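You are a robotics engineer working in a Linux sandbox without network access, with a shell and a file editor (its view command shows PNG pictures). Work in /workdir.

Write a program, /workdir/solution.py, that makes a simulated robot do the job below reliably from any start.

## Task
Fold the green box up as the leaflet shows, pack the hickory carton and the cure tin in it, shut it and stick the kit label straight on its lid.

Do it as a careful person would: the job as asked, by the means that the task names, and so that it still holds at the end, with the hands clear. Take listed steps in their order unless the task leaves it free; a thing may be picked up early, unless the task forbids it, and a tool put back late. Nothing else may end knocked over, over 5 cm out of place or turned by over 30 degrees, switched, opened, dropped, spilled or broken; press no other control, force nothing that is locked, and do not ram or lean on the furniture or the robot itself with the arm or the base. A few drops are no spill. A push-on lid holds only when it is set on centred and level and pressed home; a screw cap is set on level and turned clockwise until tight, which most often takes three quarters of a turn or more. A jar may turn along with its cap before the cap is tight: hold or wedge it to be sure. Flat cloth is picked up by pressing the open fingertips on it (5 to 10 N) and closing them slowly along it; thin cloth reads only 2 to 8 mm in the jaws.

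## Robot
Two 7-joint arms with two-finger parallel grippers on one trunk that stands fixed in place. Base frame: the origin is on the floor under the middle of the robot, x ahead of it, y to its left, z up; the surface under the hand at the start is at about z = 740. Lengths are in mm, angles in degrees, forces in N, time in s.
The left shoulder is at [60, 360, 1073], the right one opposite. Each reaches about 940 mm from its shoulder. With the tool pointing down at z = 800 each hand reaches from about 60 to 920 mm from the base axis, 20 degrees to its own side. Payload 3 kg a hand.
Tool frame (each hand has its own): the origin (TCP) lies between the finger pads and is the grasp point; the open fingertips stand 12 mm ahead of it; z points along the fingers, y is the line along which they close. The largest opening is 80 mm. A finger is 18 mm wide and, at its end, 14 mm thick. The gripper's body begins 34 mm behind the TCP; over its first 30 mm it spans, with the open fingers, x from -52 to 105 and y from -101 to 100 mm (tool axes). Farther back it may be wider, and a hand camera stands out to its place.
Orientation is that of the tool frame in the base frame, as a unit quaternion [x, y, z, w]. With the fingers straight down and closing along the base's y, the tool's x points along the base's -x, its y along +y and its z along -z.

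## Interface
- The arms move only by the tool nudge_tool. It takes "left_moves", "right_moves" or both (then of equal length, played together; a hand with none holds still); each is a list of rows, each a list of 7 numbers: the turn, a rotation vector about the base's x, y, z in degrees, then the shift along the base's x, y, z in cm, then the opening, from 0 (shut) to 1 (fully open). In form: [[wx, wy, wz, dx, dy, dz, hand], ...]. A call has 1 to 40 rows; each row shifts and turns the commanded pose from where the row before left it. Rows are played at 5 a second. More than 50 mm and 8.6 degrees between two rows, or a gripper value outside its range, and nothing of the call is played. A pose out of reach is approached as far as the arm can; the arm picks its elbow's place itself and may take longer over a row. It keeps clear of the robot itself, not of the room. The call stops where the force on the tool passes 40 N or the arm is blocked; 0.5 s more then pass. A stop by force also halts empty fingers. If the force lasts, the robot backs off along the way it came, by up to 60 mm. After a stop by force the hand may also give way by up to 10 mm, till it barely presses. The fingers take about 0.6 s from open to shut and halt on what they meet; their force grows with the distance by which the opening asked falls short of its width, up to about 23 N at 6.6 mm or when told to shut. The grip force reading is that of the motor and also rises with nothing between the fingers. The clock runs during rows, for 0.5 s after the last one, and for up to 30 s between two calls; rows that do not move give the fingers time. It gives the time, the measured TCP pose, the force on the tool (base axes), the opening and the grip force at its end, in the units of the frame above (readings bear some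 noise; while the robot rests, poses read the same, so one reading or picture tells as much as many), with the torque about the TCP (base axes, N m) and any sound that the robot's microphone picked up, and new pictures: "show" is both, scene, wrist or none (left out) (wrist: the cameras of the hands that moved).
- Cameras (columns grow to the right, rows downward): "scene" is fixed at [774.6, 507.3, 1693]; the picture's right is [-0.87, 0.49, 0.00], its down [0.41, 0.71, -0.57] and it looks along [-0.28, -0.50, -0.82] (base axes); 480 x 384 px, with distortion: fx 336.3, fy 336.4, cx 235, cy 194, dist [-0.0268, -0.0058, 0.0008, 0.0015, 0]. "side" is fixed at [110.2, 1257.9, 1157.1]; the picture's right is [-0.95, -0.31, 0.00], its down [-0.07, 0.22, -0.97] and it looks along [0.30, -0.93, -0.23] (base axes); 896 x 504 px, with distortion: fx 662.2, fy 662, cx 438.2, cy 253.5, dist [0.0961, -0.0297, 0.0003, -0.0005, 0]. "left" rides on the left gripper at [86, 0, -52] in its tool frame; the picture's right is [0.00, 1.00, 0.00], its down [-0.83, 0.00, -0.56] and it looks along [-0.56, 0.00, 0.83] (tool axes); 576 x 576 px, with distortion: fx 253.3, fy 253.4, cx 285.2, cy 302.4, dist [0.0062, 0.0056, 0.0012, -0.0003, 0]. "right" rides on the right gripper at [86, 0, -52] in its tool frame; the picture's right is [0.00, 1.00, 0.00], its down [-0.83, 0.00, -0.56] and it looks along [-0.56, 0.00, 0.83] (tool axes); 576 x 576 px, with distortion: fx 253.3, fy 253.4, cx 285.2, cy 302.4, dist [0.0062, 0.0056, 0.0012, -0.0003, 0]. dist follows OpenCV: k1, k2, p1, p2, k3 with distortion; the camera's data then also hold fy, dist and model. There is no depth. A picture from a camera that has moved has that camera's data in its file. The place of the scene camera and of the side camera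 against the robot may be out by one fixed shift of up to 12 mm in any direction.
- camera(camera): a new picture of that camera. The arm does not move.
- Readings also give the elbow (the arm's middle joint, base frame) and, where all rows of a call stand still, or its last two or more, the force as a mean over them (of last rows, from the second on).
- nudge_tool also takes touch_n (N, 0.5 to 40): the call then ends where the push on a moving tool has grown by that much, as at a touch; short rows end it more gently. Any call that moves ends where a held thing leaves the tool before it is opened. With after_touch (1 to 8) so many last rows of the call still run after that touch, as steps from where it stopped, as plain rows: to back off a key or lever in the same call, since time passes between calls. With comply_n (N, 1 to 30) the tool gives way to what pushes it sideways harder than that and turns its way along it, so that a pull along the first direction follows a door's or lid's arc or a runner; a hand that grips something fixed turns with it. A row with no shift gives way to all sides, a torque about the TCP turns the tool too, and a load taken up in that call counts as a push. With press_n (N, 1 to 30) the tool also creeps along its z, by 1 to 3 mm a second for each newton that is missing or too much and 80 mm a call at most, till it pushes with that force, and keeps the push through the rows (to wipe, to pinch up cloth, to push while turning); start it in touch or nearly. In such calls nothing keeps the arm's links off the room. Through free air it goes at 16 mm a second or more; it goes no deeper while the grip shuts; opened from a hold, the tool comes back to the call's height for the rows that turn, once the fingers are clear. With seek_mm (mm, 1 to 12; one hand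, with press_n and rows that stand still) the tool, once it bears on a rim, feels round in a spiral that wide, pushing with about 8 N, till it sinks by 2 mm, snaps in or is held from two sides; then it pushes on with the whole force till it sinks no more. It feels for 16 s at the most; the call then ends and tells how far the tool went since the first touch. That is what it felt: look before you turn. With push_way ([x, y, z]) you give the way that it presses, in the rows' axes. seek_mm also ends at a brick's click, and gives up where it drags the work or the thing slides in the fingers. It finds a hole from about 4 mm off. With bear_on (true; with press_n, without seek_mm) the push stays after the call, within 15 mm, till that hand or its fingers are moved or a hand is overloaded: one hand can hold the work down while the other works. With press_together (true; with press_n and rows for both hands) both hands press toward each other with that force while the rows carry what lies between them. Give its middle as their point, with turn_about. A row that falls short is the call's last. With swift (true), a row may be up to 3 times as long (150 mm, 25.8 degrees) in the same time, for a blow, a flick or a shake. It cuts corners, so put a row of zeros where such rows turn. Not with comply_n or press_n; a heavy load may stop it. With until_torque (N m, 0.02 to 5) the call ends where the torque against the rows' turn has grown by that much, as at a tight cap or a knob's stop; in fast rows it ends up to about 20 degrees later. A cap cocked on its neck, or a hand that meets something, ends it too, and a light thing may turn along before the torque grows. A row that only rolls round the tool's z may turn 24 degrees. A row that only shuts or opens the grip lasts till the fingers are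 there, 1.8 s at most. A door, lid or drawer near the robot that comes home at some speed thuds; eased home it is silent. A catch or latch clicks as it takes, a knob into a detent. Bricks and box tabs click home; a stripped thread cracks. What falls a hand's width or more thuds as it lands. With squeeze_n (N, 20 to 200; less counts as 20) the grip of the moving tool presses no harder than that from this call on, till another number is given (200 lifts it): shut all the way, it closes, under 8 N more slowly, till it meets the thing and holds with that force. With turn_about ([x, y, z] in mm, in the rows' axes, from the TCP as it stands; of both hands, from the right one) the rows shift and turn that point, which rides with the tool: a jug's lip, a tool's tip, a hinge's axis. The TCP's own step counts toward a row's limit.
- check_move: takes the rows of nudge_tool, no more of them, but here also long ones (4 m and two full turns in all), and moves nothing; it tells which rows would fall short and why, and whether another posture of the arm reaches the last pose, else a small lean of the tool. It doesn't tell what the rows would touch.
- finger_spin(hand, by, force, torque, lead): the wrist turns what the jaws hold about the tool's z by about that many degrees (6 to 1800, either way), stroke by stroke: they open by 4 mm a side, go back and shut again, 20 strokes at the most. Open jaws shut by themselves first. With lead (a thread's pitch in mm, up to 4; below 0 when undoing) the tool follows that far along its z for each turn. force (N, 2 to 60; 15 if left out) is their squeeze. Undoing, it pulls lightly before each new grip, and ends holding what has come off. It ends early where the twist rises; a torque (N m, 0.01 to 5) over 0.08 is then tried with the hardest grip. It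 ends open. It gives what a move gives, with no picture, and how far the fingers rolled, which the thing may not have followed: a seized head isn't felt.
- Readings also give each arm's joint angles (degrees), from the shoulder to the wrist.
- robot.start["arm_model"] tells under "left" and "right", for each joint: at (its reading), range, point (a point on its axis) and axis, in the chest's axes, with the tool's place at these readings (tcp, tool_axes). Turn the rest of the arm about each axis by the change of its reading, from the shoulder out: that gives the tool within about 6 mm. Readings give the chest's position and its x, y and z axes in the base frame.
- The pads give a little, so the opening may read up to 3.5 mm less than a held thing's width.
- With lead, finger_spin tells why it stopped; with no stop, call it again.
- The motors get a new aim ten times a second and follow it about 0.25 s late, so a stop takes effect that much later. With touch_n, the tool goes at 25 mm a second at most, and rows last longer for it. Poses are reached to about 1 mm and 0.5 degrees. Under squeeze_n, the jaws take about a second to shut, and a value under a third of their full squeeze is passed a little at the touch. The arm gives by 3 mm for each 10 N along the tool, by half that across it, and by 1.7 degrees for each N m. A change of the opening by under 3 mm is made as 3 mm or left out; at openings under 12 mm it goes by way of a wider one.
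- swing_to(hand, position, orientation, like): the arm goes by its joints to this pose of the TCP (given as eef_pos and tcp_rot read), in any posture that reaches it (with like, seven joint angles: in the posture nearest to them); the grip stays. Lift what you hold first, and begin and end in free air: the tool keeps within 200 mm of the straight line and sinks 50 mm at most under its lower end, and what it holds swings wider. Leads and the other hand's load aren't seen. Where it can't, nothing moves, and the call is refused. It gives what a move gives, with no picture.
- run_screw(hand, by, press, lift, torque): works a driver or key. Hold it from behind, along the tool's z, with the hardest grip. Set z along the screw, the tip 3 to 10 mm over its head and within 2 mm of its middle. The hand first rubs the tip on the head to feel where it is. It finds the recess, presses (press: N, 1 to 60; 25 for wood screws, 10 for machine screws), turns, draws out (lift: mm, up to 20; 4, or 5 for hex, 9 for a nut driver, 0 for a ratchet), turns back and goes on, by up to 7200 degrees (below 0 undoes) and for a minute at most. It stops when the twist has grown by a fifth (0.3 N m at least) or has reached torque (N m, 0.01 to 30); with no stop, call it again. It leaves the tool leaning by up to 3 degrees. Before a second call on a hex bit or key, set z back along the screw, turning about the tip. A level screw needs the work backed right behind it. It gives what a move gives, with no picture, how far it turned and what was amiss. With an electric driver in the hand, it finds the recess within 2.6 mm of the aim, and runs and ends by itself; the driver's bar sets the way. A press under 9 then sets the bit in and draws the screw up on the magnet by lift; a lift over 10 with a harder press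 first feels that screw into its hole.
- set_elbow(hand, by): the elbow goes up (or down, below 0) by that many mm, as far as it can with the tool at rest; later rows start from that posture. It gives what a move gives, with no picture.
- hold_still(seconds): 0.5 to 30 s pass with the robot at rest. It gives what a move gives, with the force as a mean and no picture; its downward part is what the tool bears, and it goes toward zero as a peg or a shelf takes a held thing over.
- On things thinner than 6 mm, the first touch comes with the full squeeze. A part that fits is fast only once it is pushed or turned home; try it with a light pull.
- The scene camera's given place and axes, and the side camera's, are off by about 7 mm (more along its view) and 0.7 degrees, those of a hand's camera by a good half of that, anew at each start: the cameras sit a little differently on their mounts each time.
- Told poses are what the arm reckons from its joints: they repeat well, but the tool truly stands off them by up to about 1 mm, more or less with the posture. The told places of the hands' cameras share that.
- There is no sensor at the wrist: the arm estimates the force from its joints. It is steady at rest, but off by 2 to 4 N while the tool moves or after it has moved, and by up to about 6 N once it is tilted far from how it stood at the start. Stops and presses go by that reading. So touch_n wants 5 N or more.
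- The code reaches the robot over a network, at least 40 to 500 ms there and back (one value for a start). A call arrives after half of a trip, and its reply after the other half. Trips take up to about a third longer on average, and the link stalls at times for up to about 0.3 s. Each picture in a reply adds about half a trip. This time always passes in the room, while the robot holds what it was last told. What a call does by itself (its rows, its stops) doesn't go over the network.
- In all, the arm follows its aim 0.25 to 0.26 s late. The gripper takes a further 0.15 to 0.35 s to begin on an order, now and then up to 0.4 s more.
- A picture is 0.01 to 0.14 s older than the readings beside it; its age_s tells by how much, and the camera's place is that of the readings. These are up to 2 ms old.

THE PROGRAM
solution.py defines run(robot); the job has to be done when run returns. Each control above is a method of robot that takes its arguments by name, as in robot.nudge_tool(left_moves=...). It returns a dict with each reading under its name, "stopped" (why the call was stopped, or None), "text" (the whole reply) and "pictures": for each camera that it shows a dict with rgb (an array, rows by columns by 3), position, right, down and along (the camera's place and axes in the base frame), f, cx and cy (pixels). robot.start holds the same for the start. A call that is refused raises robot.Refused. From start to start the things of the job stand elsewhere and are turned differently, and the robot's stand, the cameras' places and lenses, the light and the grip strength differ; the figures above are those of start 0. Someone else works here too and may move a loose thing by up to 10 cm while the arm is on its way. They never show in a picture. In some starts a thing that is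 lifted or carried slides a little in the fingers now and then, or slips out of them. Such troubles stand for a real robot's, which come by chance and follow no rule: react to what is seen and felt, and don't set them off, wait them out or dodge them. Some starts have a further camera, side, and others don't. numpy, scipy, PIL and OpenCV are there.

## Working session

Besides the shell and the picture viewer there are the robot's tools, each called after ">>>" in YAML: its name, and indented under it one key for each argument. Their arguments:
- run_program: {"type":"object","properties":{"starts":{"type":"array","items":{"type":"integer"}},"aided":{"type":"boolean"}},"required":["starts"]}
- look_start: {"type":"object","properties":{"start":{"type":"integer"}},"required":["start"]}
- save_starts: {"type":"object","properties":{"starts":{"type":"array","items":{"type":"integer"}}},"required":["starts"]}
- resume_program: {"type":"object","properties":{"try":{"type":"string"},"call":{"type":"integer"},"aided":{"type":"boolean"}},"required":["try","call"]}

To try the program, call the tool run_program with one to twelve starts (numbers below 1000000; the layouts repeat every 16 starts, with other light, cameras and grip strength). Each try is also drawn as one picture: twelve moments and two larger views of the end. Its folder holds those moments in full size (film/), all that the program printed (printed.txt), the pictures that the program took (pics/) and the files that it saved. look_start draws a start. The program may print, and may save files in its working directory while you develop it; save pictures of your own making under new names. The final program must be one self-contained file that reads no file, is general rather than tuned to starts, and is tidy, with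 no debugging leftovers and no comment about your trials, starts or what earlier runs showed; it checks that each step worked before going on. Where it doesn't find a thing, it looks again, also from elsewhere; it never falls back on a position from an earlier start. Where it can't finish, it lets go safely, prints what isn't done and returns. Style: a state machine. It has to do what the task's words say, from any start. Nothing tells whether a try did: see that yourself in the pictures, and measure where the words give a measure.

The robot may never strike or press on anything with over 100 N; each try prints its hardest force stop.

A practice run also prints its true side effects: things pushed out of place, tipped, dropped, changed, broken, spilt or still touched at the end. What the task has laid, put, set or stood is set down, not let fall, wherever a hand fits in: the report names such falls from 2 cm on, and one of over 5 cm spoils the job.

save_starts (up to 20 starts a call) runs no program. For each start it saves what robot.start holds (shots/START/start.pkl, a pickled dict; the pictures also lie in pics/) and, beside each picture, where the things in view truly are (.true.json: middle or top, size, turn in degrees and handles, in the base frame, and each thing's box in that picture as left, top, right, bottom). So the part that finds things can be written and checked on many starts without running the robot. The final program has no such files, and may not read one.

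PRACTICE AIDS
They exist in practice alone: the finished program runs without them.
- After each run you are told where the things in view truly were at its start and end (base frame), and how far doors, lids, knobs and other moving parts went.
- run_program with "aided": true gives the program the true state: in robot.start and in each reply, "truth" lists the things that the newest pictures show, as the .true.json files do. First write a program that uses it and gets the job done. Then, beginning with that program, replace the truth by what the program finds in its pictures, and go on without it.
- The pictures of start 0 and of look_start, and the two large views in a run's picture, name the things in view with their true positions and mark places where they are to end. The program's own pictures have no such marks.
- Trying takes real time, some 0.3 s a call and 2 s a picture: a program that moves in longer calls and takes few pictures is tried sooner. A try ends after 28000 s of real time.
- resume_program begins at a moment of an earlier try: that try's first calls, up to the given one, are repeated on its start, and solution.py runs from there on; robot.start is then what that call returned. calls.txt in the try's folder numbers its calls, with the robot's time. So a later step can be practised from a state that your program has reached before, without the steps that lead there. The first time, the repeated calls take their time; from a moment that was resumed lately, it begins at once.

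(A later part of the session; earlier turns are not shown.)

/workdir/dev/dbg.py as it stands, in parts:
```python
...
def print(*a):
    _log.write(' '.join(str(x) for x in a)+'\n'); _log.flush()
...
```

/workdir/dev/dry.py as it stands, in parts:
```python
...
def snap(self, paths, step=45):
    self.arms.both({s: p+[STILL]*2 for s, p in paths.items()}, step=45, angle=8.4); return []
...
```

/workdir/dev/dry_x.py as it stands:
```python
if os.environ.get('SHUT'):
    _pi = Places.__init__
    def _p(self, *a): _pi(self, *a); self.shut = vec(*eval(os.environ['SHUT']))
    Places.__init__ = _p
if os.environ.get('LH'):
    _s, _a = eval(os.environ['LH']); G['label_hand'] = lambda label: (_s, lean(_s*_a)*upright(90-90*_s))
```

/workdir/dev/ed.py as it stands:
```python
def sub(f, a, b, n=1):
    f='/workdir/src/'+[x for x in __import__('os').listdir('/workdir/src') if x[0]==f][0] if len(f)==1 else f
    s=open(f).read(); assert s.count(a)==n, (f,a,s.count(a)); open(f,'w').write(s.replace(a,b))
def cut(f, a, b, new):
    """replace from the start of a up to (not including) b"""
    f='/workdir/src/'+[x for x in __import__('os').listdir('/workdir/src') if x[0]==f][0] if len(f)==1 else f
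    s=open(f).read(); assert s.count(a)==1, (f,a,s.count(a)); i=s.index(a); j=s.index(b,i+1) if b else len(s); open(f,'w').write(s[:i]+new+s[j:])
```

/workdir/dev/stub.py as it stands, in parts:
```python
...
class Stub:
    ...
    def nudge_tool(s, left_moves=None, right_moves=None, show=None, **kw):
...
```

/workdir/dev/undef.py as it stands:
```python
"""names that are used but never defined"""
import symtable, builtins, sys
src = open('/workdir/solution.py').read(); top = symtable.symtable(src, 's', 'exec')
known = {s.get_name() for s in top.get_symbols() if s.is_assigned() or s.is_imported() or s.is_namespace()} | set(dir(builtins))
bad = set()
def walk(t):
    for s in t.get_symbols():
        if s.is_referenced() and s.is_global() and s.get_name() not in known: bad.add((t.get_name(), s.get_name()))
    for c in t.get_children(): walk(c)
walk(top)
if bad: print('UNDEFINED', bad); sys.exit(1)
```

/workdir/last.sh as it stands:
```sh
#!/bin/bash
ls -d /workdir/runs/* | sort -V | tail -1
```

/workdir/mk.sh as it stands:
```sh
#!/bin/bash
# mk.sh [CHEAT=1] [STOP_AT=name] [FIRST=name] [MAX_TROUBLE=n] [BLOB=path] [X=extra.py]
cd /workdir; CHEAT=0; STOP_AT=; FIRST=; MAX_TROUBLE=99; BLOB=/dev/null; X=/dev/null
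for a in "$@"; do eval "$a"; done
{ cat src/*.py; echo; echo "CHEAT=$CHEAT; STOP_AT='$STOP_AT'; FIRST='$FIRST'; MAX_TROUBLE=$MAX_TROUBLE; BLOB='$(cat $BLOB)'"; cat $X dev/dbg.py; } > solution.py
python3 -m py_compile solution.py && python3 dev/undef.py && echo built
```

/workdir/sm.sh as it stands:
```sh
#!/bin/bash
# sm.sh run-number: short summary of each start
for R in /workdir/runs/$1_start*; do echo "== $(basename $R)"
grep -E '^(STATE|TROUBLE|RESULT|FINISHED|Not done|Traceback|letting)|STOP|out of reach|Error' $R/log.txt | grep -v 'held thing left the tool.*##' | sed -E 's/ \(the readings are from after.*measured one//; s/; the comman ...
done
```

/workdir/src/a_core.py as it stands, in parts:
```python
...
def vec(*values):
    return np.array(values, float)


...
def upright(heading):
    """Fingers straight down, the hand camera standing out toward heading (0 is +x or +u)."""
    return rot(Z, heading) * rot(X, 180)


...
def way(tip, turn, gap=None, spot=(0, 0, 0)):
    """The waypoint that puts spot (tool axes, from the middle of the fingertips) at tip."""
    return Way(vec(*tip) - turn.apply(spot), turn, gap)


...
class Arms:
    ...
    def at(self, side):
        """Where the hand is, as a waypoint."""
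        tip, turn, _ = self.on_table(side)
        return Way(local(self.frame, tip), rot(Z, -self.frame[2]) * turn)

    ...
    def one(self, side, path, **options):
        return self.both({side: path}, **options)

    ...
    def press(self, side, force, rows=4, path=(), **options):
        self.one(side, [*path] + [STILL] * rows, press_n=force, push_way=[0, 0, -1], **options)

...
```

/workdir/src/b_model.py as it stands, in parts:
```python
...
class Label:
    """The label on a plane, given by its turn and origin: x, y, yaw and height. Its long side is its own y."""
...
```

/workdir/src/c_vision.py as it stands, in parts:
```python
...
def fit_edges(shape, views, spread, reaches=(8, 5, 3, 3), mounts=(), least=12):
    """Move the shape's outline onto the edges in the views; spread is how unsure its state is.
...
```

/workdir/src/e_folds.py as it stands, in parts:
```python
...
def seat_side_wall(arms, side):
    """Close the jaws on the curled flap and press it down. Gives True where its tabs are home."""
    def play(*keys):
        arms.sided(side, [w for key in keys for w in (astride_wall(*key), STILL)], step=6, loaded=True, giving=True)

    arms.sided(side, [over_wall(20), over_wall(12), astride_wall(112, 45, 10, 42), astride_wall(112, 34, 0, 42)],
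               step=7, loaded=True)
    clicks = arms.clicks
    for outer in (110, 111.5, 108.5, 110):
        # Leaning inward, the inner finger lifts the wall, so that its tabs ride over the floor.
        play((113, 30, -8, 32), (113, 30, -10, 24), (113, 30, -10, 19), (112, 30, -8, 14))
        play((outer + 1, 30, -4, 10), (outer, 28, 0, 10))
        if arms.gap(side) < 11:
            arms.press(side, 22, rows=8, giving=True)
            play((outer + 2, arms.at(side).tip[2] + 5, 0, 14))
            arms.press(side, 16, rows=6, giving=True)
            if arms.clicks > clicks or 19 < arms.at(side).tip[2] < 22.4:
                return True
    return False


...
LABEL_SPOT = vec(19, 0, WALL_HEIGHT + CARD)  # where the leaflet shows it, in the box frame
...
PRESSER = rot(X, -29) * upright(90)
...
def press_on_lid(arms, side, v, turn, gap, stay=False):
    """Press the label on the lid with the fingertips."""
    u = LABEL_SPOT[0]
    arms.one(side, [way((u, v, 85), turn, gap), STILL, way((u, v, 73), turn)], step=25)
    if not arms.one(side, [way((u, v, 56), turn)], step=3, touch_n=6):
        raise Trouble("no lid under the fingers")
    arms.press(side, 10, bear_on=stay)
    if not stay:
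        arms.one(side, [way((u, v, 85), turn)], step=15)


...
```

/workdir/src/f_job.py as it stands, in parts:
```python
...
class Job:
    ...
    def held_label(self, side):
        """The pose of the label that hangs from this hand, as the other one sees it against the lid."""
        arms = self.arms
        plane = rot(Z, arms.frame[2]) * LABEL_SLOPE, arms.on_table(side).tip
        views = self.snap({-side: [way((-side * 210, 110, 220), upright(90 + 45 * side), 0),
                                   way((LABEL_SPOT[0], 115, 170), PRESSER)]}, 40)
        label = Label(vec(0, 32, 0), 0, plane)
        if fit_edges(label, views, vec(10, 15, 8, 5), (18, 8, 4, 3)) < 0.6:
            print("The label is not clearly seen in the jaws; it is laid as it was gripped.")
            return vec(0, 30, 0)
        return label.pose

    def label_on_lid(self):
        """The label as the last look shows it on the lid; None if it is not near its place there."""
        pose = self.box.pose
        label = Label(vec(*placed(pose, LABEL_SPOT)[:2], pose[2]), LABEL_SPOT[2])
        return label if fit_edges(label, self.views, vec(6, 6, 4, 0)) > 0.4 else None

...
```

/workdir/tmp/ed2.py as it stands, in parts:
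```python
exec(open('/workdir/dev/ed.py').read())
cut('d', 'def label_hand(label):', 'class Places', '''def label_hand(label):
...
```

```bash
cd /workdir && W=200 ./sm.sh 131 | cut -c1-420
```

```text
== 131_start210
survey#0 clear_table#4x3 place_blank#26x2 raise_front#33x2 raise_back#61x2 fold_ears#87x3 raise_sides#120x3 roll_right#152x2 roll_left#174x2 pack#196
TROUBLE pack stopped in row 4 (left hand): the held thing left the tool pack#203x3 fold_wings#230x4 fold_tuck#266x2 shut#284x2 stick_label#302 press_label#327 finish#351
RESULT kit label[19 -1 66] y-1 t2; cure tin[-40 3 13] y-90 t0; hickory carton[43 4 13] y-89 t0; [804.0, 808.0] 
FINISHED #352 t=925 
== 131_start211
survey#0 clear_table#4x3 place_blank#26x2 raise_front#37x2 raise_back#64x2 fold_ears#91x3 raise_sides#125x3 roll_right#157x2 roll_left#177x2 pack#199x3 fold_wings#226x4 fold_tuck#262
  #268 hold_by_tuck:1416 t=681 | (l F[-1 1 7]) | r[52.1 55.6 234.5] F[1 0 2] g63.9 || right hand out of reach: row 11 (row 11: the arm would meet the other arm; short by 5.0 mm and 0.0 degrees) ## F=9 fold_tuck#278 shut#280x2 stick_label#298 press_label#321 finish#343
RESULT kit label[19 -1 66] y0 t2; cure tin[-42 1 13] y89 t0; hickory carton[41 3 13] y-89 t0; [804.0, 808.0] 
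FINISHED #344 t=854 
== 131_start212
survey#0 clear_table#4x3 place_blank#26x3 raise_front#44x2 raise_back#74x2 fold_ears#100x3 raise_sides#130x3 roll_right#162x2 roll_left#181x2 pack#203x3 fold_wings#230x4 fold_tuck#266x2 shut#285x2 stick_label#303 press_label#325 finish#347
RESULT kit label[19 -1 66] y0 t2; cure tin[-40 1 13] y-89 t0; hickory carton[42 4 13] y-90 t0; [804.0, 808.0] 
FINISHED #348 t=841 
== 131_start214
survey#0 clear_table#4x3 place_blank#26
  #31 place_blank:1779 t=84 | l[602.1 297.0 0.9] F[1 7 0] g1.7 | r[480.8 -88.4 1.1] F[-3 -5 1] g0.0 STOP: stopped in row 15 (left hand): the force on the tool passed its limit at 40 N ##  box[534 102] place_blank#33 raise_front#34x2 raise_back#66x2 fold_ears#91x3 raise_sides#121x3 roll_right#153x2 roll_left#172x2 pack#199x3 fold_wings#227x4 fold_tuck#264x2 shut#282x2 stick_label#300 press_label#322 finish#344
RESULT kit label[20 -1 66] y0 t2; cure tin[-39 2 13] y89 t0; hickory carton[43 2 13] y-90 t0; [804.0, 808.0] 
FINISHED #345 t=893 
== 131_start217
survey#0 clear_table#4x3 place_blank#26x2 raise_front#33x2 raise_back#70x2 fold_ears#93x3 raise_sides#126x3 roll_right#158x2 roll_left#179x2 pack#203x3 fold_wings#230x4 fold_tuck#267x2 shut#285x2 stick_label#303 press_label#325
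  #329 press_on_lid:1537 t=813 | l[18.3 44.0 68.6] F[-1 1 1] g40.1 STOP: stopped in row 3 (left hand): the force on the tool passed its limit at 40 N ## F=89 B=90 lid=92 tk=88 Lw=89 Rw=92 box[1 -0] y- finish#348
RESULT kit label[17 0 66] y1 t2; cure tin[-43 1 13] y-89 t0; hickory carton[39 2 13] y-89 t0; [804.0, 808.0] 
FINISHED #349 t=843 
== 131_start219
survey#0 clear_table#4x3 place_blank#26x2 raise_front#34x2 raise_back#63x2 fold_ears#89x3 raise_sides#119x3 roll_right#151x2 roll_left#170x2 pack#192x3 fold_wings#220x4 fold_tuck#256x2 shut#275x2 stick_label#293 press_label#315
  #319 press_on_lid:1537 t=771 | l[18.7 44.6 68.4] F[-1 2 -1] g40.0 STOP: stopped in row 4 (left hand): the force on the tool passed its limit at 40 N ## F=89 B=90 lid=92 tk=88 Lw=90 RT=88 Rw=90 box[- finish#338
RESULT kit label[18 -0 66] y-1 t2; cure tin[-42 3 13] y-90 t0; hickory carton[40 4 13] y89 t0; [804.0, 808.0] 
FINISHED #339 t=800 
== 131_start220
survey#0 clear_table#4x3 place_blank#26x5 raise_front#56x2 raise_back#84x2 fold_ears#109x3 raise_sides#140x3 roll_right#172x2 roll_left#196x2 pack#218x3 fold_wings#246x4 fold_tuck#281x2 shut#298x2 stick_label#316 press_label#338 finish#360
RESULT kit label[18 0 66] y-1 t2; cure tin[-42 5 13] y-90 t0; hickory carton[42 2 13] y-90 t0; LT=81 LI=98 [804.0, 808.0] 
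FINISHED #361 t=946 
== 131_start223
survey#0 clear_table#4x3 place_blank#26x2
  #40 place_blank:1779 t=111 | l[400.7 331.2 0.9] F[-1 -2 -0] g0.0 | r[688.9 -22.5 2.1] F[-1 -2 0] g0.0 STOP: stopped in row 5 (left hand): the force on the tool passed its limit at 40 N ##  box[508 5 
  #41 place_blank:1779 t=112 | l[419.0 338.6 1.1] F[-2 -2 -1] g0.0 | r[675.2 -39.7 1.7] F[-1 -2 -1] g0.0 STOP: stopped in row 4 (left hand): the force on the tool passed its limit at 40 N ##  box[501  
TROUBLE place_blank stopped in row 4 (left hand): the force on the tool passed its limit at 40 N place_blank#44x2 raise_front#53
  #70 prise_front_wall:1231 t=189 | (l F[-1 4 26]) | r[5.8 -114.6 51.0] F[3 -11 4] g0.0 || right hand out of reach: row 3 (row 3: the arm would meet the other arm; short by 4.0 mm and 0.0 degrees) ##  
TROUBLE raise_front out of reach 
raise_front: out of reach 
  #71 let_go:1632 t=192 | (l F[4 -2 26]) | r[330.4 110.6 53.8] F[-0 -1 -2] g36.0 || right hand out of reach: row 4 (row 4: the arm would meet the other arm; short by 14.0 mm and 0.0 degrees) ## F=21 b 
letting go: out of reach raise_front#75x2 raise_back#98x2 fold_ears#124x3 raise_sides#157x3 roll_right#189x2 roll_left#210x2 pack#232x3 fold_wings#260x4 fold_tuck#297x2 shut#315x2 stick_label#333 press_label#355 finish#377
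RESULT kit label[18 -0 66] y0 t2; cure tin[-40 4 13] y-90 t0; hickory carton[42 3 13] y-90 t0; [804.0, 808.0] 
FINISHED #378 t=943 
```

```bash
cd /workdir && cat lg.sh; W=260 ./lg.sh 131_start220 196 219 | cut -c1-300; grep -h RESULT runs/12[0-9]_*/log.txt runs/13*_*/log.txt | grep -oE '(L|R)(T|I)=[0-9]+.*' | sort | uniq -c
```

```text
#!/bin/bash
# lg.sh [dir-or-start] [from to]: without a range, only the main lines
R=$(/workdir/last.sh); if [ -n "$1" ] && [ "$1" != . ]; then R=$(ls -d /workdir/runs/*start$1 /workdir/runs/*start$1_* /workdir/runs/$1* 2>/dev/null | sort -V | tail -1); fi; echo $R
if [ -n "$2" ]; then awk -v a=$2 -v b=$3 '/^  #/{n=substr($1,2)+0} n>=a && n<=b' $R/log.txt | sed -E 's/ \(the readings are from after.*measured one//' | cut -c1-${W:-210}
else grep -E '^[^ ]|^  [^#]|STOP|\|\|' $R/log.txt | grep -vE '^ITEM.*err\[-?[0-2]\.. -?[0-2]\.. -?[0-2]\..\]' | sed -E 's/ \(the readings are from after.*measured one//; s/ cpu[0-9.]+//' | awk '/^STATE/{printf "%s%s ", $2, $3; next} {print}' | cut -c1-${W:-210}; fi
grep -v "^$" $R/printed.txt | grep -vE "^(STATE|LOOK|  #|END|TROUBLE|RESULT|FINISHED|ITEM)" | tail -5
/workdir/runs/131_start220
  #196 snap:1642 t=539 | l[-250.3 20.9 360.1] F[2 2 3] g79.6 | r[250.0 20.2 360.5] F[1 -1 -0] g80.0 ## lid=-7 Lbe=83 RT=87 RI=92 box[2 -2] y0
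LOOK #196 q=0.67 [518 204 -90] cpu1.2 err[-0.8 1.1 -0.4] F=88 B=87 lid=-7 LO=38 Lbe=88(83)
STATE roll_left #196 t=539
  #197 pinch_front_wall:1180 t=544 | r[59.5 -68.3 82.1] F[1 -0 1] g56.0 ## F=87 B=87 lid=-7 Lfe=82 Lbe=83 RT=87 RI=92 box[1 1] y0
  #198 pinch_front_wall:1182 t=546 | r[60.4 -67.2 41.7] F[1 -0 1] g56.0 ## F=87 B=87 lid=-7 Lfe=82 Lbe=83 RT=87 RI=92 box[1 1] y0
  #199 pinch_front_wall:1183 t=547 | r[60.2 -65.7 42.0] F[1 -0 0] g56.0 ## F=87 B=87 lid=-7 Lfe=82 Lbe=83 RT=87 RI=92 box[1 1] y0
  #200 pinch:1157 t=549 | r[60.5 -65.6 42.5] F[-0 0 2] g2.8 ## F=90 B=87 lid=-7 Lfe=85 Lbe=83 RT=87 RI=92 box[2 2] y-1
  #201 carry_box:1190 t=550 | r[60.2 -67.3 45.2] F[1 0 0] g2.8 ## F=90 B=87 lid=-7 Lfe=86 Lbe=83 RT=87 RI=92 box[2 -0] y-1 tilt1
  #202 carry_box:1192 t=552 | r[60.0 -66.6 46.1] F[1 0 0] g2.8 ## F=90 B=88 lid=-6 Lfe=86 Lbe=83 RT=87 RI=92 box[-2 0] y0
  #203 carry_box:1193 t=554 | r[59.8 -65.9 45.8] F[3 -2 8] g2.8 ## F=90 B=88 lid=-6 Lfe=86 Lbe=83 RT=87 RI=92 box[-2 2] y0
  #204 roll:1871 t=556 | r[59.8 -65.8 45.8] F[1 -1 9] g2.8 ## F=90 B=88 lid=-6 Lfe=86 Lbe=83 RT=87 RI=92 box[-2 2] y0
  #205 curl_side_flap:1367 t=560 | l[-262.9 -27.6 54.5] F[1 0 3] g41.6 | (r F[4 -1 11]) ## F=90 B=88 LO=36 Lfe=86 RT=87 RI=92 box[-2 2] y0
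  #206 curl_side_flap:1368 t=563 | l[-141.8 -27.4 106.6] F[1 1 2] g41.4 | (r F[3 -0 9]) ## F=90 LT=4 LI=4 RT=87 RI=92 box[-2 2] y0
  #207 curl_side_flap:1369 t=565 | l[-104.1 -27.6 88.2] F[0 -0 5] g41.4 | (r F[2 1 9]) ## F=90 LT=42 LI=14 RT=87 RI=92 box[-2 2] y0
  #208 seat_side_wall:1383 t=568 | l[-91.0 -27.1 35.0] F[2 1 5] g41.6 | (r F[2 1 8]) J[21 20 -2 144 3 16 16][42 30 5 126 15 18 -58] ## F=90 LT=100 LI=34 RT=87 RI=92 box[-2 2] y0
  #209 play:1381 t=571 | l[-106.7 -27.1 30.4] F[0 -0 2] g13.6 | (r F[5 -1 9]) STOP: stopped in row 9 (left hand): the held thing left the tool; the commanded pose is now the measured one ## F=90 LT=69 LI=108 RT=87 RI=92 box[-1 2] y0
  #210 play:1381 t=573 | l[-106.3 -27.0 29.9] F[-2 -2 2] g9.2 | (r F[6 -1 10]) STOP: stopped in row 4 (left hand): the held thing left the tool; the commanded pose is now the measured one J[20 21 -2 145 3 15 15][41 30 5 126 15 18 -58] ## F=90 LT=78 LI=102 RT=8
  #211 seat_side_wall:1391 t=575 | l[-106.2 -27.0 29.8] F[-4 -8 20] g9.4 | (r F[4 0 8]) J[20 21 -2 145 2 14 15][41 30 5 126 15 18 -58] ## F=90 LT=79 LI=102 RT=87 RI=92 box[-1 2] y0
  #212 play:1381 t=577 | l[-104.3 -28.0 26.6] F[-2 1 2] g14.4 | (r F[4 -1 10]) J[20 21 -2 144 3 15 15][42 30 5 126 15 18 -58] ## F=90 LT=79 LI=100 RT=87 RI=92 box[-1 2] y0
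  #213 seat_side_wall:1393 t=579 | l[-103.9 -27.8 22.9] F[0 -4 15] g14.6 | (r F[4 -0 9]) J[20 22 -2 144 3 14 16][42 30 5 126 15 18 -58] || heard: click, click ## F=90 LT=81 LI=98 RT=87 RI=92 box[-1 2] y0
  #214 leave_side_wall:1400 t=580 | l[-105.1 -28.3 27.3] F[3 1 1] g28.4 | (r F[3 -1 9]) J[19 21 -2 144 3 15 15][42 30 5 126 15 18 -58] ## F=90 LT=81 LI=98 RT=87 RI=92 box[-2 2] y0
  #215 leave_side_wall:1401 t=583 | l[-220.0 -40.2 169.8] F[1 -0 0] g28.4 | (r F[2 -1 10]) ## F=90 B=89 lid=-6 LT=81 RT=87 RI=92 box[-2 2] y0
  #216 unpinch:1165 t=588 | r[217.2 -100.3 129.4] F[-0 -1 1] g45.2 ## LT=81 LI=98 RT=87 RI=92 box[-2 1] y0
STATE roll_left #216 t=588
  #217 snap:1642 t=592 | l[-250.0 18.9 360.2] F[2 -2 3] g79.6 | r[249.9 19.0 360.1] F[1 -1 0] g80.0 ## lid=-6 LT=81 LI=98 RT=87 RI=92 box[-2 1] y0
LOOK #217 q=0.65 [522 123 -90] cpu0.7 err[0.2 0.8 -0.3] F=90 B=90 lid=-7 LT=90(81) LI=90(98)
  #218 swing_to (array([-10, 10, 8, 127, 0, 50, -101]), array([-8, -12, -0, 126, 21, 70, -107]))
STATE pack #218 t=595
  #219 snap:1642 t=599 | l[685.4 496.9 190.0] F[-1 0 1] g79.6 ## LT=81 RT=87 box[522 122] y-90
ITEM hickory carton (array([703, 498, -46]), 21) err[0.0 1.5 0.0]
      1 LT=0 LI=0 Lfe=0 Lbe=0 Lw=-0 RO=0 RT=0 RI=0 Rfe=-0 Rbe=0 Rw=0 [814.0, 816.0]
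      1 LT=1 LI=1 Lfe=80 Lbe=82 Lw=0 RO=51 RT=40 RI=66 Rfe=83 Rw=0 [814.0, 816.0]
      1 LT=1 LI=1 Lfe=80 Lbe=82 Lw=0 RO=53 RT=39 RI=70 Rfe=81 Rw=-0 [814.0, 816.0]
      1 LT=1 LI=1 Lfe=81 Lbe=81 RO=1 RT=1 RI=1 Rfe=81 Rbe=82 Rw=0
      1 LT=1 LI=1 Lfe=81 Lbe=82 Lw=0 RO=51 RT=54 RI=40 Rfe=83 Rw=-0 [814.0, 816.0]
      1 LT=1 LI=1 Lfe=81 RO=-0 RT=-2 RI=-1 Rfe=81 Rbe=82 Rw=0
      1 LT=81 LI=98 [804.0, 808.0]
      1 LT=84 LI=95
      1 LT=86 [804.0, 808.0]
      1 RI=0 Rfe=-1 Rw=0 [814.0, 816.0]
      1 RT=80 RI=99 [804.0, 808.0]
      1 RT=82 RI=97 [814.0, 816.0]
      1 RT=83 RI=96 [804.0, 808.0]
      1 RT=84 RI=95
      1 RT=84 RI=95 [804.0, 808.0]
```

View /workdir/runs/131_start220/film.png

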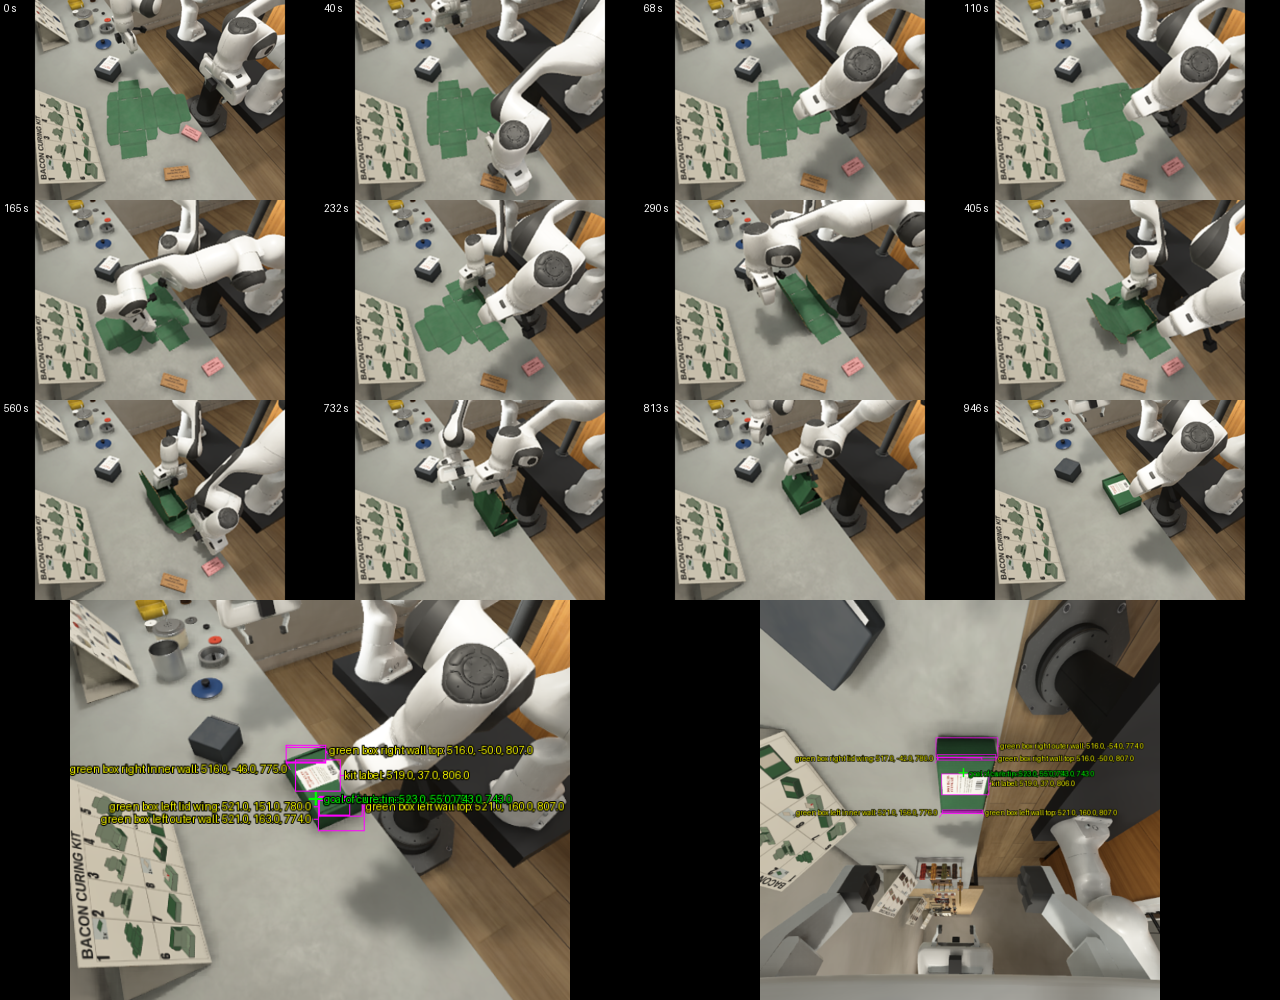

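```bash
cd /workdir && sed -n 210,216p runs/131_start220/calls.txt | cut -c1-160; cat > solution.py <<'EOF'
def show(tag, r):
    T = {t['name']: t for t in r.get('truth') or []}
    print(tag, r['left_eef_pos'], r['left_force'], r['left_finger_gap'], r['stopped'],
          [(n[10:], T[n]['now']) for n in T if 'left' in n and 'wall' in n], [l for l in r['text'].split('\n') if 'heard' in l])
def run(robot):
    show('start', robot.start)
    g = 14/80
    for f in (22, 28):
        r = robot.nudge_tool(left_moves=[[0,0,0,0,0,0,g]]*8, press_n=f, push_way=[0,0,-1]); show(f, r)
    r = robot.nudge_tool(left_moves=[[0,0,0,0,0,1.2,g]]+[[0,0,0,0,0,0,g]]*2); show('up', r)
    r = robot.nudge_tool(left_moves=[[0,0,0,0,0,0,28/80]]*3); show('open', r)
    r = robot.nudge_tool(left_moves=[[0,0,0,0,0,0,28/80]]*10, press_n=22, push_way=[0,0,-1]); show('open press', r)
    r = robot.nudge_tool(left_moves=[[0,0,0,0,0,1.2,28/80]]+[[0,0,0,0,0,0,28/80]]*2); show('up', r)
EOF
python3 -m py_compile solution.py && echo ok
```

```text
210 572.7 s nudge_tool
211 575.1 s nudge_tool
212 576.8 s nudge_tool
213 578.7 s nudge_tool
214 580.5 s nudge_tool
215 583.0 s nudge_tool
216 587.9 s nudge_tool
ok
```

>>> resume_program:
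  try: "131_start220"
  call: 213
  aided: true

```text
start 220: the program ran to its end; ended at 591 s after 6 calls; force stops 0; side effects: ck box front is still touched; picture: runs/132_start220/film.png
truly, at the start (base frame, mm): green box middle [722.0, 80.0, 742.0], turned 70.0 degrees; hickory carton middle [671.0, 468.0, 750.0], turned 157.0 degrees; green box inside top [719.0, 82.0, 743.0], turned 70.0 degrees; cure tin middle [503.0, 339.0, 750.0], turned 119.0 degrees; kit label middle [699.0, -276.0, 815.0], turned -54.0 degrees; green box left inner wall middle [650.0, -119.0, 742.0], turned to -0.0 degrees (shut 90.0, open 0.0); green box left wall top middle [662.0, -86.0, 742.0], turned to -0.0 degrees (shut 90.0, open 0.0); label feeder middle [720.0, -261.0, 777.0], turned -54.0 degrees; green box left outer wall middle [674.0, -52.0, 742.0], turned to 0.0 degrees (shut 90.0, open 0.0); green box left back ear middle [584.0, -13.0, 742.0], turned to -0.0 degrees (shut 90.0, open 0.0); green box left front ear middle [768.0, -80.0, 742.0], turned to -0.0 degrees (shut 90.0, open 0.0); green box left lid wing middle [495.0, 34.0, 742.0], turned to -0.0 degrees (shut 90.0, open 0.0); green box tuck flap middle [450.0, 179.0, 742.0], turned to 0.0 degrees (shut 90.0, open 0.0); green box right lid wing middle [578.0, 262.0, 742.0], turned to -0.0 degrees (shut 90.0, open 0.0); green box back wall middle [629.0, 114.0, 742.0], turned to -0.0 degrees (shut 90.0, open 0.0); green box lid middle [538.0, 147.0, 742.0], turned to -0.0 degrees (shut 90.0, open 0.0)
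truly, at the end (base frame, mm): green box middle [523.0, 122.0, 742.0], turned -90.0 degrees; hickory carton middle [703.0, 496.0, 750.0], turned 134.0 degrees; green box inside top [527.0, 122.0, 743.0], turned -90.0 degrees; cure tin middle [512.0, 523.0, 750.0], turned -180.0 degrees; kit label middle [699.0, -276.0, 815.0], turned -54.0 degrees; green box left front ear middle [486.0, 227.0, 773.0], turned to 89.6 degrees (shut 90.0, open 0.0); green box left inner wall middle [522.0, 223.0, 774.0], turned to 89.1 degrees (shut 90.0, open 0.0); green box left outer wall middle [522.0, 230.0, 774.0], turned to 89.6 degrees (shut 90.0, open 0.0); green box left wall top middle [522.0, 227.0, 807.0], turned to 90.3 degrees (shut 90.0, open 0.0); green box right front ear middle [486.0, 16.0, 773.0], turned to 89.6 degrees (shut 90.0, open 0.0); green box left back ear middle [559.0, 227.0, 773.0], turned to 89.6 degrees (shut 90.0, open 0.0); green box front wall middle [456.0, 122.0, 774.0], turned to 90.0 degrees (shut 90.0, open 0.0); green box right wall top middle [523.0, 16.0, 807.0], turned to 87.1 degrees (shut 90.0, open 0.0); green box right inner wall middle [523.0, 20.0, 775.0], turned to 92.2 degrees (shut 90.0, open 0.0); green box right outer wall middle [523.0, 13.0, 774.0], turned to 89.6 degrees (shut 90.0, open 0.0); green box right back ear middle [560.0, 17.0, 773.0], turned to 89.6 degrees (shut 90.0, open 0.0)
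truly, parts that move: green box left inner wall turns from 90 (shut) to 0 (open) degrees: -0 at the start, -0 to 107.9 on the way, 89.1 at the end; green box left wall top turns from 90 (shut) to 0 (open) degrees: -0 at the start, -0 to 99.5 on the way, 90.3 at the end; green box left outer wall turns from 90 (shut) to 0 (open) degrees: 0 at the start, 0 to 90.4 on the way, 89.6 at the end; green box left back ear turns from 90 (shut) to 0 (open) degrees: -0 at the start, -1.2 to 161.5 on the way, 89.6 at the end; green box left front ear turns from 90 (shut) to 0 (open) degrees: -0 at the start, -53.9 to 161.3 on the way, 89.6 at the end; green box left lid wing turns from 90 (shut) to 0 (open) degrees: -0 at the start, -0 to 0.5 on the way, 0.4 at the end; green box tuck flap turns from 90 (shut) to 0 (open) degrees: 0 at the start, -0.4 to 12.1 on the way, -0.3 at the end; green box right lid wing turns from 90 (shut) to 0 (open) degrees: -0 at the start, -0 to 0.3 on the way, 0.3 at the end
start [493.4, 224.0, 775.0] [-4.1, -0.5, 15.2] 14.6 None [('left inner wall', 98.5), ('left outer wall', 90.0), ('left wall top', 80.8)] ['heard: click, click']
22 [493.5, 224.1, 773.8] [-5.4, 0.5, 21.1] 15.0 None [('left inner wall', 89.4), ('left outer wall', 89.6), ('left wall top', 90.0)] []
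28 [493.6, 223.9, 773.7] [-8.2, 1.4, 29.1] 15.2 None [('left inner wall', 89.2), ('left outer wall', 89.9), ('left wall top', 90.1)] []
up [492.8, 225.0, 775.0] [-0.3, 0.7, 3.3] 14.4 None [('left inner wall', 89.3), ('left outer wall', 89.6), ('left wall top', 90.1)] []
open [492.7, 225.0, 775.1] [-0.1, 0.3, 3.3] 28.4 None [('left inner wall', 89.3), ('left outer wall', 89.6), ('left wall top', 90.1)] []
open press [493.2, 223.9, 773.7] [-5.8, 1.4, 23.5] 28.4 None [('left inner wall', 89.0), ('left outer wall', 90.3), ('left wall top', 90.3)] []
up [492.4, 225.1, 776.8] [-1.1, -1.2, 1.6] 28.4 None [('left inner wall', 89.1), ('left outer wall', 89.6), ('left wall top', 90.3)] []
```

```bash
cd /workdir && grep -H "passed its limit" runs/12[5-9]_*/log.txt runs/13[01]_*/log.txt | grep '  #' | awk '{print $3}' | cut -d: -f1 | sort | uniq -c; ls -d runs/12[5-9]_* runs/13[01]_* | wc -l; W=200 ./lg.sh 131_start217 326 338 | cut -c1-170;  W=200 ./lg.sh 131_start219 316 324 | cut -c1-170
```

```text
      3 fold_back_wall
      2 fold_front_wall
      1 let_go
     12 place_blank
      3 play
      3 press_on_lid
      4 prise_front_wall
     36 seat_side_wall
39
/workdir/runs/131_start217
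  #326 snap:1642 t=806 | l[-249.5 20.1 359.9] F[-0 -1 0] g80.0 | r[249.5 19.6 360.1] F[2 -1 -1] g79.8 ## Lw=89 Rw=92 box[1 0] y-1
LOOK #326 q=0.94 [498 50 -91] cpu0.2 err[0.3 0.7 0.3] F=90 B=90 lid=84 tk=90
FIT label_on_lid 0.96 [498.8 31.1 -89.5 68.0]
  #327 smooth_label:1576 t=810 | l[18.8 45.1 129.8] F[-0 -1 -0] g80.0 ## F=89 B=90 lid=92 tk=88 Lw=89 Rw=92 box[1 -0] y-0
  #328 press_on_lid:1536 t=811 | l[18.7 44.3 72.1] F[-0 -0 0] g39.9 ## F=89 B=90 lid=92 tk=88 Lw=89 Rw=92 box[1 -0] y-0 label[18.7 1.0 66.0] y-0.3 t2
  #329 press_on_lid:1537 t=813 | l[18.3 44.0 68.6] F[-1 1 1] g40.1 STOP: stopped in row 3 (left hand): the force on the tool passed its limit at 40 N ## F=89 B=90 lid=92 
  #330 press_on_lid:1537 t=814 | l[18.5 43.9 68.6] F[-1 0 0] g39.9 TOUCH ## F=89 B=90 lid=92 tk=88 Lw=89 Rw=92 box[1 -0] y-0 label[18.7 1.0 66.0] y0.7 t2
  #331 press_on_lid:1539 t=815 | l[18.6 44.0 68.4] F[-3 -3 11] g40.1 ## F=89 B=90 lid=92 tk=88 Lw=89 Rw=92 box[1 -0] y-0 label[18.7 1.0 66.0] y0.7 t2
  #332 press_on_lid:1541 t=816 | l[19.0 45.4 80.7] F[-1 -0 0] g39.9 ## F=89 B=90 lid=92 tk=88 Rw=92 box[1 -0] y-0 label[18.7 1.0 66.0] y0.7 t2
  #333 press_on_lid:1536 t=818 | l[19.1 21.3 72.8] F[-0 -1 1] g19.9 ## F=89 B=90 lid=92 tk=88 Lw=89 Rw=92 box[1 -0] y-0 label[18.7 1.0 66.0] y0.7 t2
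  #334 press_on_lid:1537 t=819 | l[19.1 21.9 67.7] F[1 0 1] g19.9 TOUCH ## F=89 B=90 lid=92 tk=88 Lw=89 Rw=92 box[1 1] y-0 label[18.7 1.0 66.0] y0.7 t2
  #335 press_on_lid:1539 t=820 | l[19.1 22.1 67.6] F[-2 -3 10] g20.2 ## F=89 B=90 lid=92 tk=88 Lw=89 Rw=92 box[1 1] y-0 label[18.7 1.0 66.0] y0.7 t2
  #336 press_on_lid:1541 t=822 | l[19.2 21.6 80.9] F[-1 -1 -1] g19.9 ## F=89 B=90 lid=92 tk=88 Rw=92 box[1 1] y-0 label[18.7 1.0 66.0] y0.7 t2
  #337 press_on_lid:1536 t=823 | l[18.5 0.3 72.6] F[-1 -0 0] g39.9 ## F=89 B=90 lid=92 tk=88 Lw=89 Rw=92 box[1 1] y-0 label[18.7 1.0 66.0] y0.7 t2
  #338 press_on_lid:1537 t=824 | l[18.7 0.1 66.8] F[-0 -2 1] g39.9 TOUCH ## F=89 B=90 lid=92 tk=88 Lw=89 Rw=92 box[1 1] y-0 label[18.7 1.0 66.0] y0.7 t2
/workdir/runs/131_start219
  #316 snap:1642 t=764 | l[-249.8 18.9 360.0] F[-0 0 -2] g80.0 | r[249.8 19.7 361.0] F[1 -1 -0] g80.0 ## Lw=90 RT=88 Rw=90 box[-0 1] y0
LOOK #316 q=0.92 [501 49 -90] cpu0.2 err[-0.5 -0.7 -0.3] F=90 B=90 lid=84 tk=90
FIT label_on_lid 0.97 [501.0 30.7 -90.2 68.0]
  #317 smooth_label:1576 t=768 | l[19.0 45.8 129.8] F[-0 4 -1] g80.0 ## F=89 B=90 lid=92 tk=88 Lw=90 RT=88 Rw=90 box[-1 0] y0
  #318 press_on_lid:1536 t=770 | l[18.8 44.1 72.7] F[0 2 -1] g40.0 ## F=89 B=90 lid=92 tk=88 Lw=90 RT=88 Rw=90 box[-1 0] y0 label[17.3 0.5 66.0] y-0.7 t2
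  #319 press_on_lid:1537 t=771 | l[18.7 44.6 68.4] F[-1 2 -1] g40.0 STOP: stopped in row 4 (left hand): the force on the tool passed its limit at 40 N ## F=89 B=90 lid=92
  #320 press_on_lid:1537 t=772 | l[18.8 44.6 68.3] F[-1 2 -0] g40.0 TOUCH ## F=89 B=90 lid=92 tk=88 Lw=90 RT=88 Rw=90 box[-1 0] y0 label[18.3 0.5 66.0] y-0.7 t2
  #321 press_on_lid:1539 t=773 | l[19.0 44.8 68.1] F[-4 -2 9] g39.6 ## F=89 B=90 lid=92 tk=88 Lw=90 RT=88 Rw=90 box[-1 0] y0 label[18.3 0.5 66.0] y-0.7 t2
  #322 press_on_lid:1541 t=774 | l[18.7 44.5 80.3] F[-1 1 -0] g40.0 ## F=89 B=90 lid=92 tk=88 RT=88 Rw=90 box[-1 0] y0 label[18.3 0.5 66.0] y-0.7 t2
  #323 press_on_lid:1536 t=776 | l[19.0 22.1 73.2] F[-1 1 1] g20.0 ## F=89 B=90 lid=92 tk=88 Lw=90 RT=88 Rw=90 box[-1 0] y0 label[18.3 0.5 66.0] y-0.7 t2
  #324 press_on_lid:1537 t=777 | l[19.1 21.9 67.8] F[-1 0 1] g20.0 TOUCH ## F=89 B=90 lid=92 tk=88 Lw=90 RT=88 Rw=90 box[-1 0] y0 label[18.3 0.5 66.0] y-0.7 t2
```

```bash
cd /workdir && grep -c "seat_side_wall.*passed its limit" runs/12[5-9]_*/log.txt runs/13[01]_*/log.txt | grep -v ':0'; echo; grep -H "passed its limit" runs/129_*/log.txt runs/13[01]_*/log.txt | grep '  #' | awk '{print $1,$3}' | sed 's#runs/##; s#/log.txt:##'
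```

```text
runs/127_start177/log.txt:12
runs/127_start178/log.txt:14
runs/127_start179/log.txt:9
runs/127_start188/log.txt:1

129_start192 place_blank:1759
129_start192 fold_back_wall:1275
129_start194 prise_front_wall:1211
130_start197 prise_front_wall:1211
130_start197 fold_back_wall:1275
130_start198 place_blank:1759
130_start200 place_blank:1759
130_start202 play:1363
130_start204 prise_front_wall:1211
130_start207 place_blank:1759
130_start207 place_blank:1759
130_start207 press_on_lid:1519
131_start214 place_blank:1779
131_start217 press_on_lid:1537
131_start219 press_on_lid:1537
131_start223 place_blank:1779
131_start223 place_blank:1779
```

```bash
cd /workdir && python3 - <<'EOF'
exec(open('/workdir/dev/ed.py').read())
sub('e', '''            if arms.clicks > clicks or 19 < arms.at(side).tip[2] < 22.4:
                return True
''', '''            if arms.clicks > clicks or 19 < arms.at(side).tip[2] < 22.4:
                arms.press(side, 22, rows=8, giving=True)  # levels the wall's top
                return True
''')
sub('e', '''    if not arms.one(side, [way((u, v, 56), turn)], step=3, touch_n=6):''', '''    if not arms.one(side, [way((u, v, 56), turn)], step=2, touch_n=6):''')
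cut('f', '''        views = self.snap({-side: [way((-side * 210, 110, 220), upright(90 + 45 * side), 0),''', '''    def label_on_lid(self):''',
'''        approach = [way((-side * 210, 110, 220), upright(90 + 45 * side), 0)]
        for aside in (0, 25, 50):
            lookout = way((LABEL_SPOT[0] - side * aside, 115 + 0.4 * aside, 170), PRESSER)
            views, approach = self.snap({-side: approach + [lookout]}, 40), []
            label = Label(vec(0, 32, 0), 0, plane)
            if fit_edges(label, views, vec(10, 15, 8, 5), (18, 8, 4, 3)) > 0.6:
                return label.pose
        print("The label is not clearly seen in the jaws; it is laid as it was gripped.")
        return vec(0, 30, 0)

''')
EOF
grep -n "def held_label" -A16 src/f_job.py; grep -h "FIT held_label" runs/129_*/log.txt runs/13[01]_*/log.txt | awk '{print $3}' | sort -n | tr '\n' ' '; ./mk.sh && for k in 12 2; do python3 dev/dry.py $k | tail -5; done; awk 'length>120 {print FILENAME": "FNR}' src/*.py
```

```text
427:    def held_label(self, side):
428-        """The pose of the label that hangs from this hand, as the other one sees it against the lid."""
429-        arms = self.arms
430-        plane = rot(Z, arms.frame[2]) * LABEL_SLOPE, arms.on_table(side).tip
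431-        approach = [way((-side * 210, 110, 220), upright(90 + 45 * side), 0)]
432-        for aside in (0, 25, 50):
433-            lookout = way((LABEL_SPOT[0] - side * aside, 115 + 0.4 * aside, 170), PRESSER)
434-            views, approach = self.snap({-side: approach + [lookout]}, 40), []
435-            label = Label(vec(0, 32, 0), 0, plane)
436-            if fit_edges(label, views, vec(10, 15, 8, 5), (18, 8, 4, 3)) > 0.6:
437-                return label.pose
438-        print("The label is not clearly seen in the jaws; it is laid as it was gripped.")
439-        return vec(0, 30, 0)
440-
441-    def label_on_lid(self):
442-        """The label as the last look shows it on the lid; None if it is not near its place there."""
443-        pose = self.box.pose
1.00 1.00 1.00 1.00 1.00 1.00 1.00 1.00 1.00 1.00 1.00 1.00 1.00 1.00 1.00 1.00 1.00 1.00 1.00 1.00 1.00 1.00 1.00 1.00 built
  fold_wing                      hands 999 arm 179 margin 39 r j2 err 1 j6 13r fast 15 r[-19 58 61 111 82 23 -163]
  shut_lid                       FEEDER 30 r body
  shut_lid                       hands 999 arm  92 margin 27 r j7 err 1 j6 11l fast 12 
  lay_label                      hands 999 arm  80 margin 30 r j4 err 1 j6 17r fast 17 
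  press_on_lid<lay_label         hands 999 arm  80 margin 52 l j2 err 1 j6 70l fast 5 
  pinch_front_wall<fold_tuck     hands 999 arm 319 margin 4 l j4 err 0 j6 6l fast 11 
  look<fold_tuck                 hands 999 arm 280 margin 0 l j4 err 3 j6 24l fast 15 
  shut_lid                       hands 999 arm  89 margin 23 r j7 err 1 j6 29l fast 12 l[-19 -8 65 145 12 39 -34]
  lay_label                      hands 999 arm  80 margin 7 l j4 err 0 j6 19l fast 17 
  press_on_lid<lay_label         hands 999 arm  80 margin 51 r j7 err 1 j6 73r fast 6 
```

```bash
cd /workdir && cat src/*.py > solution.py && python3 -m py_compile solution.py && python3 dev/undef.py && python3 -c "import solution; print(solution.run)" && grep -nE "truth|open\(|pickle|CHEAT|debug|trial|\bstart [0-9]" solution.py; wc -l solution.py; md5sum solution.py; cp solution.py tmp/final_v1.py
```

```text
<function run at 0x7ff9e649e480>
2080 solution.py
f216597345d8c66c3d5fe56c3372e057  solution.py
```

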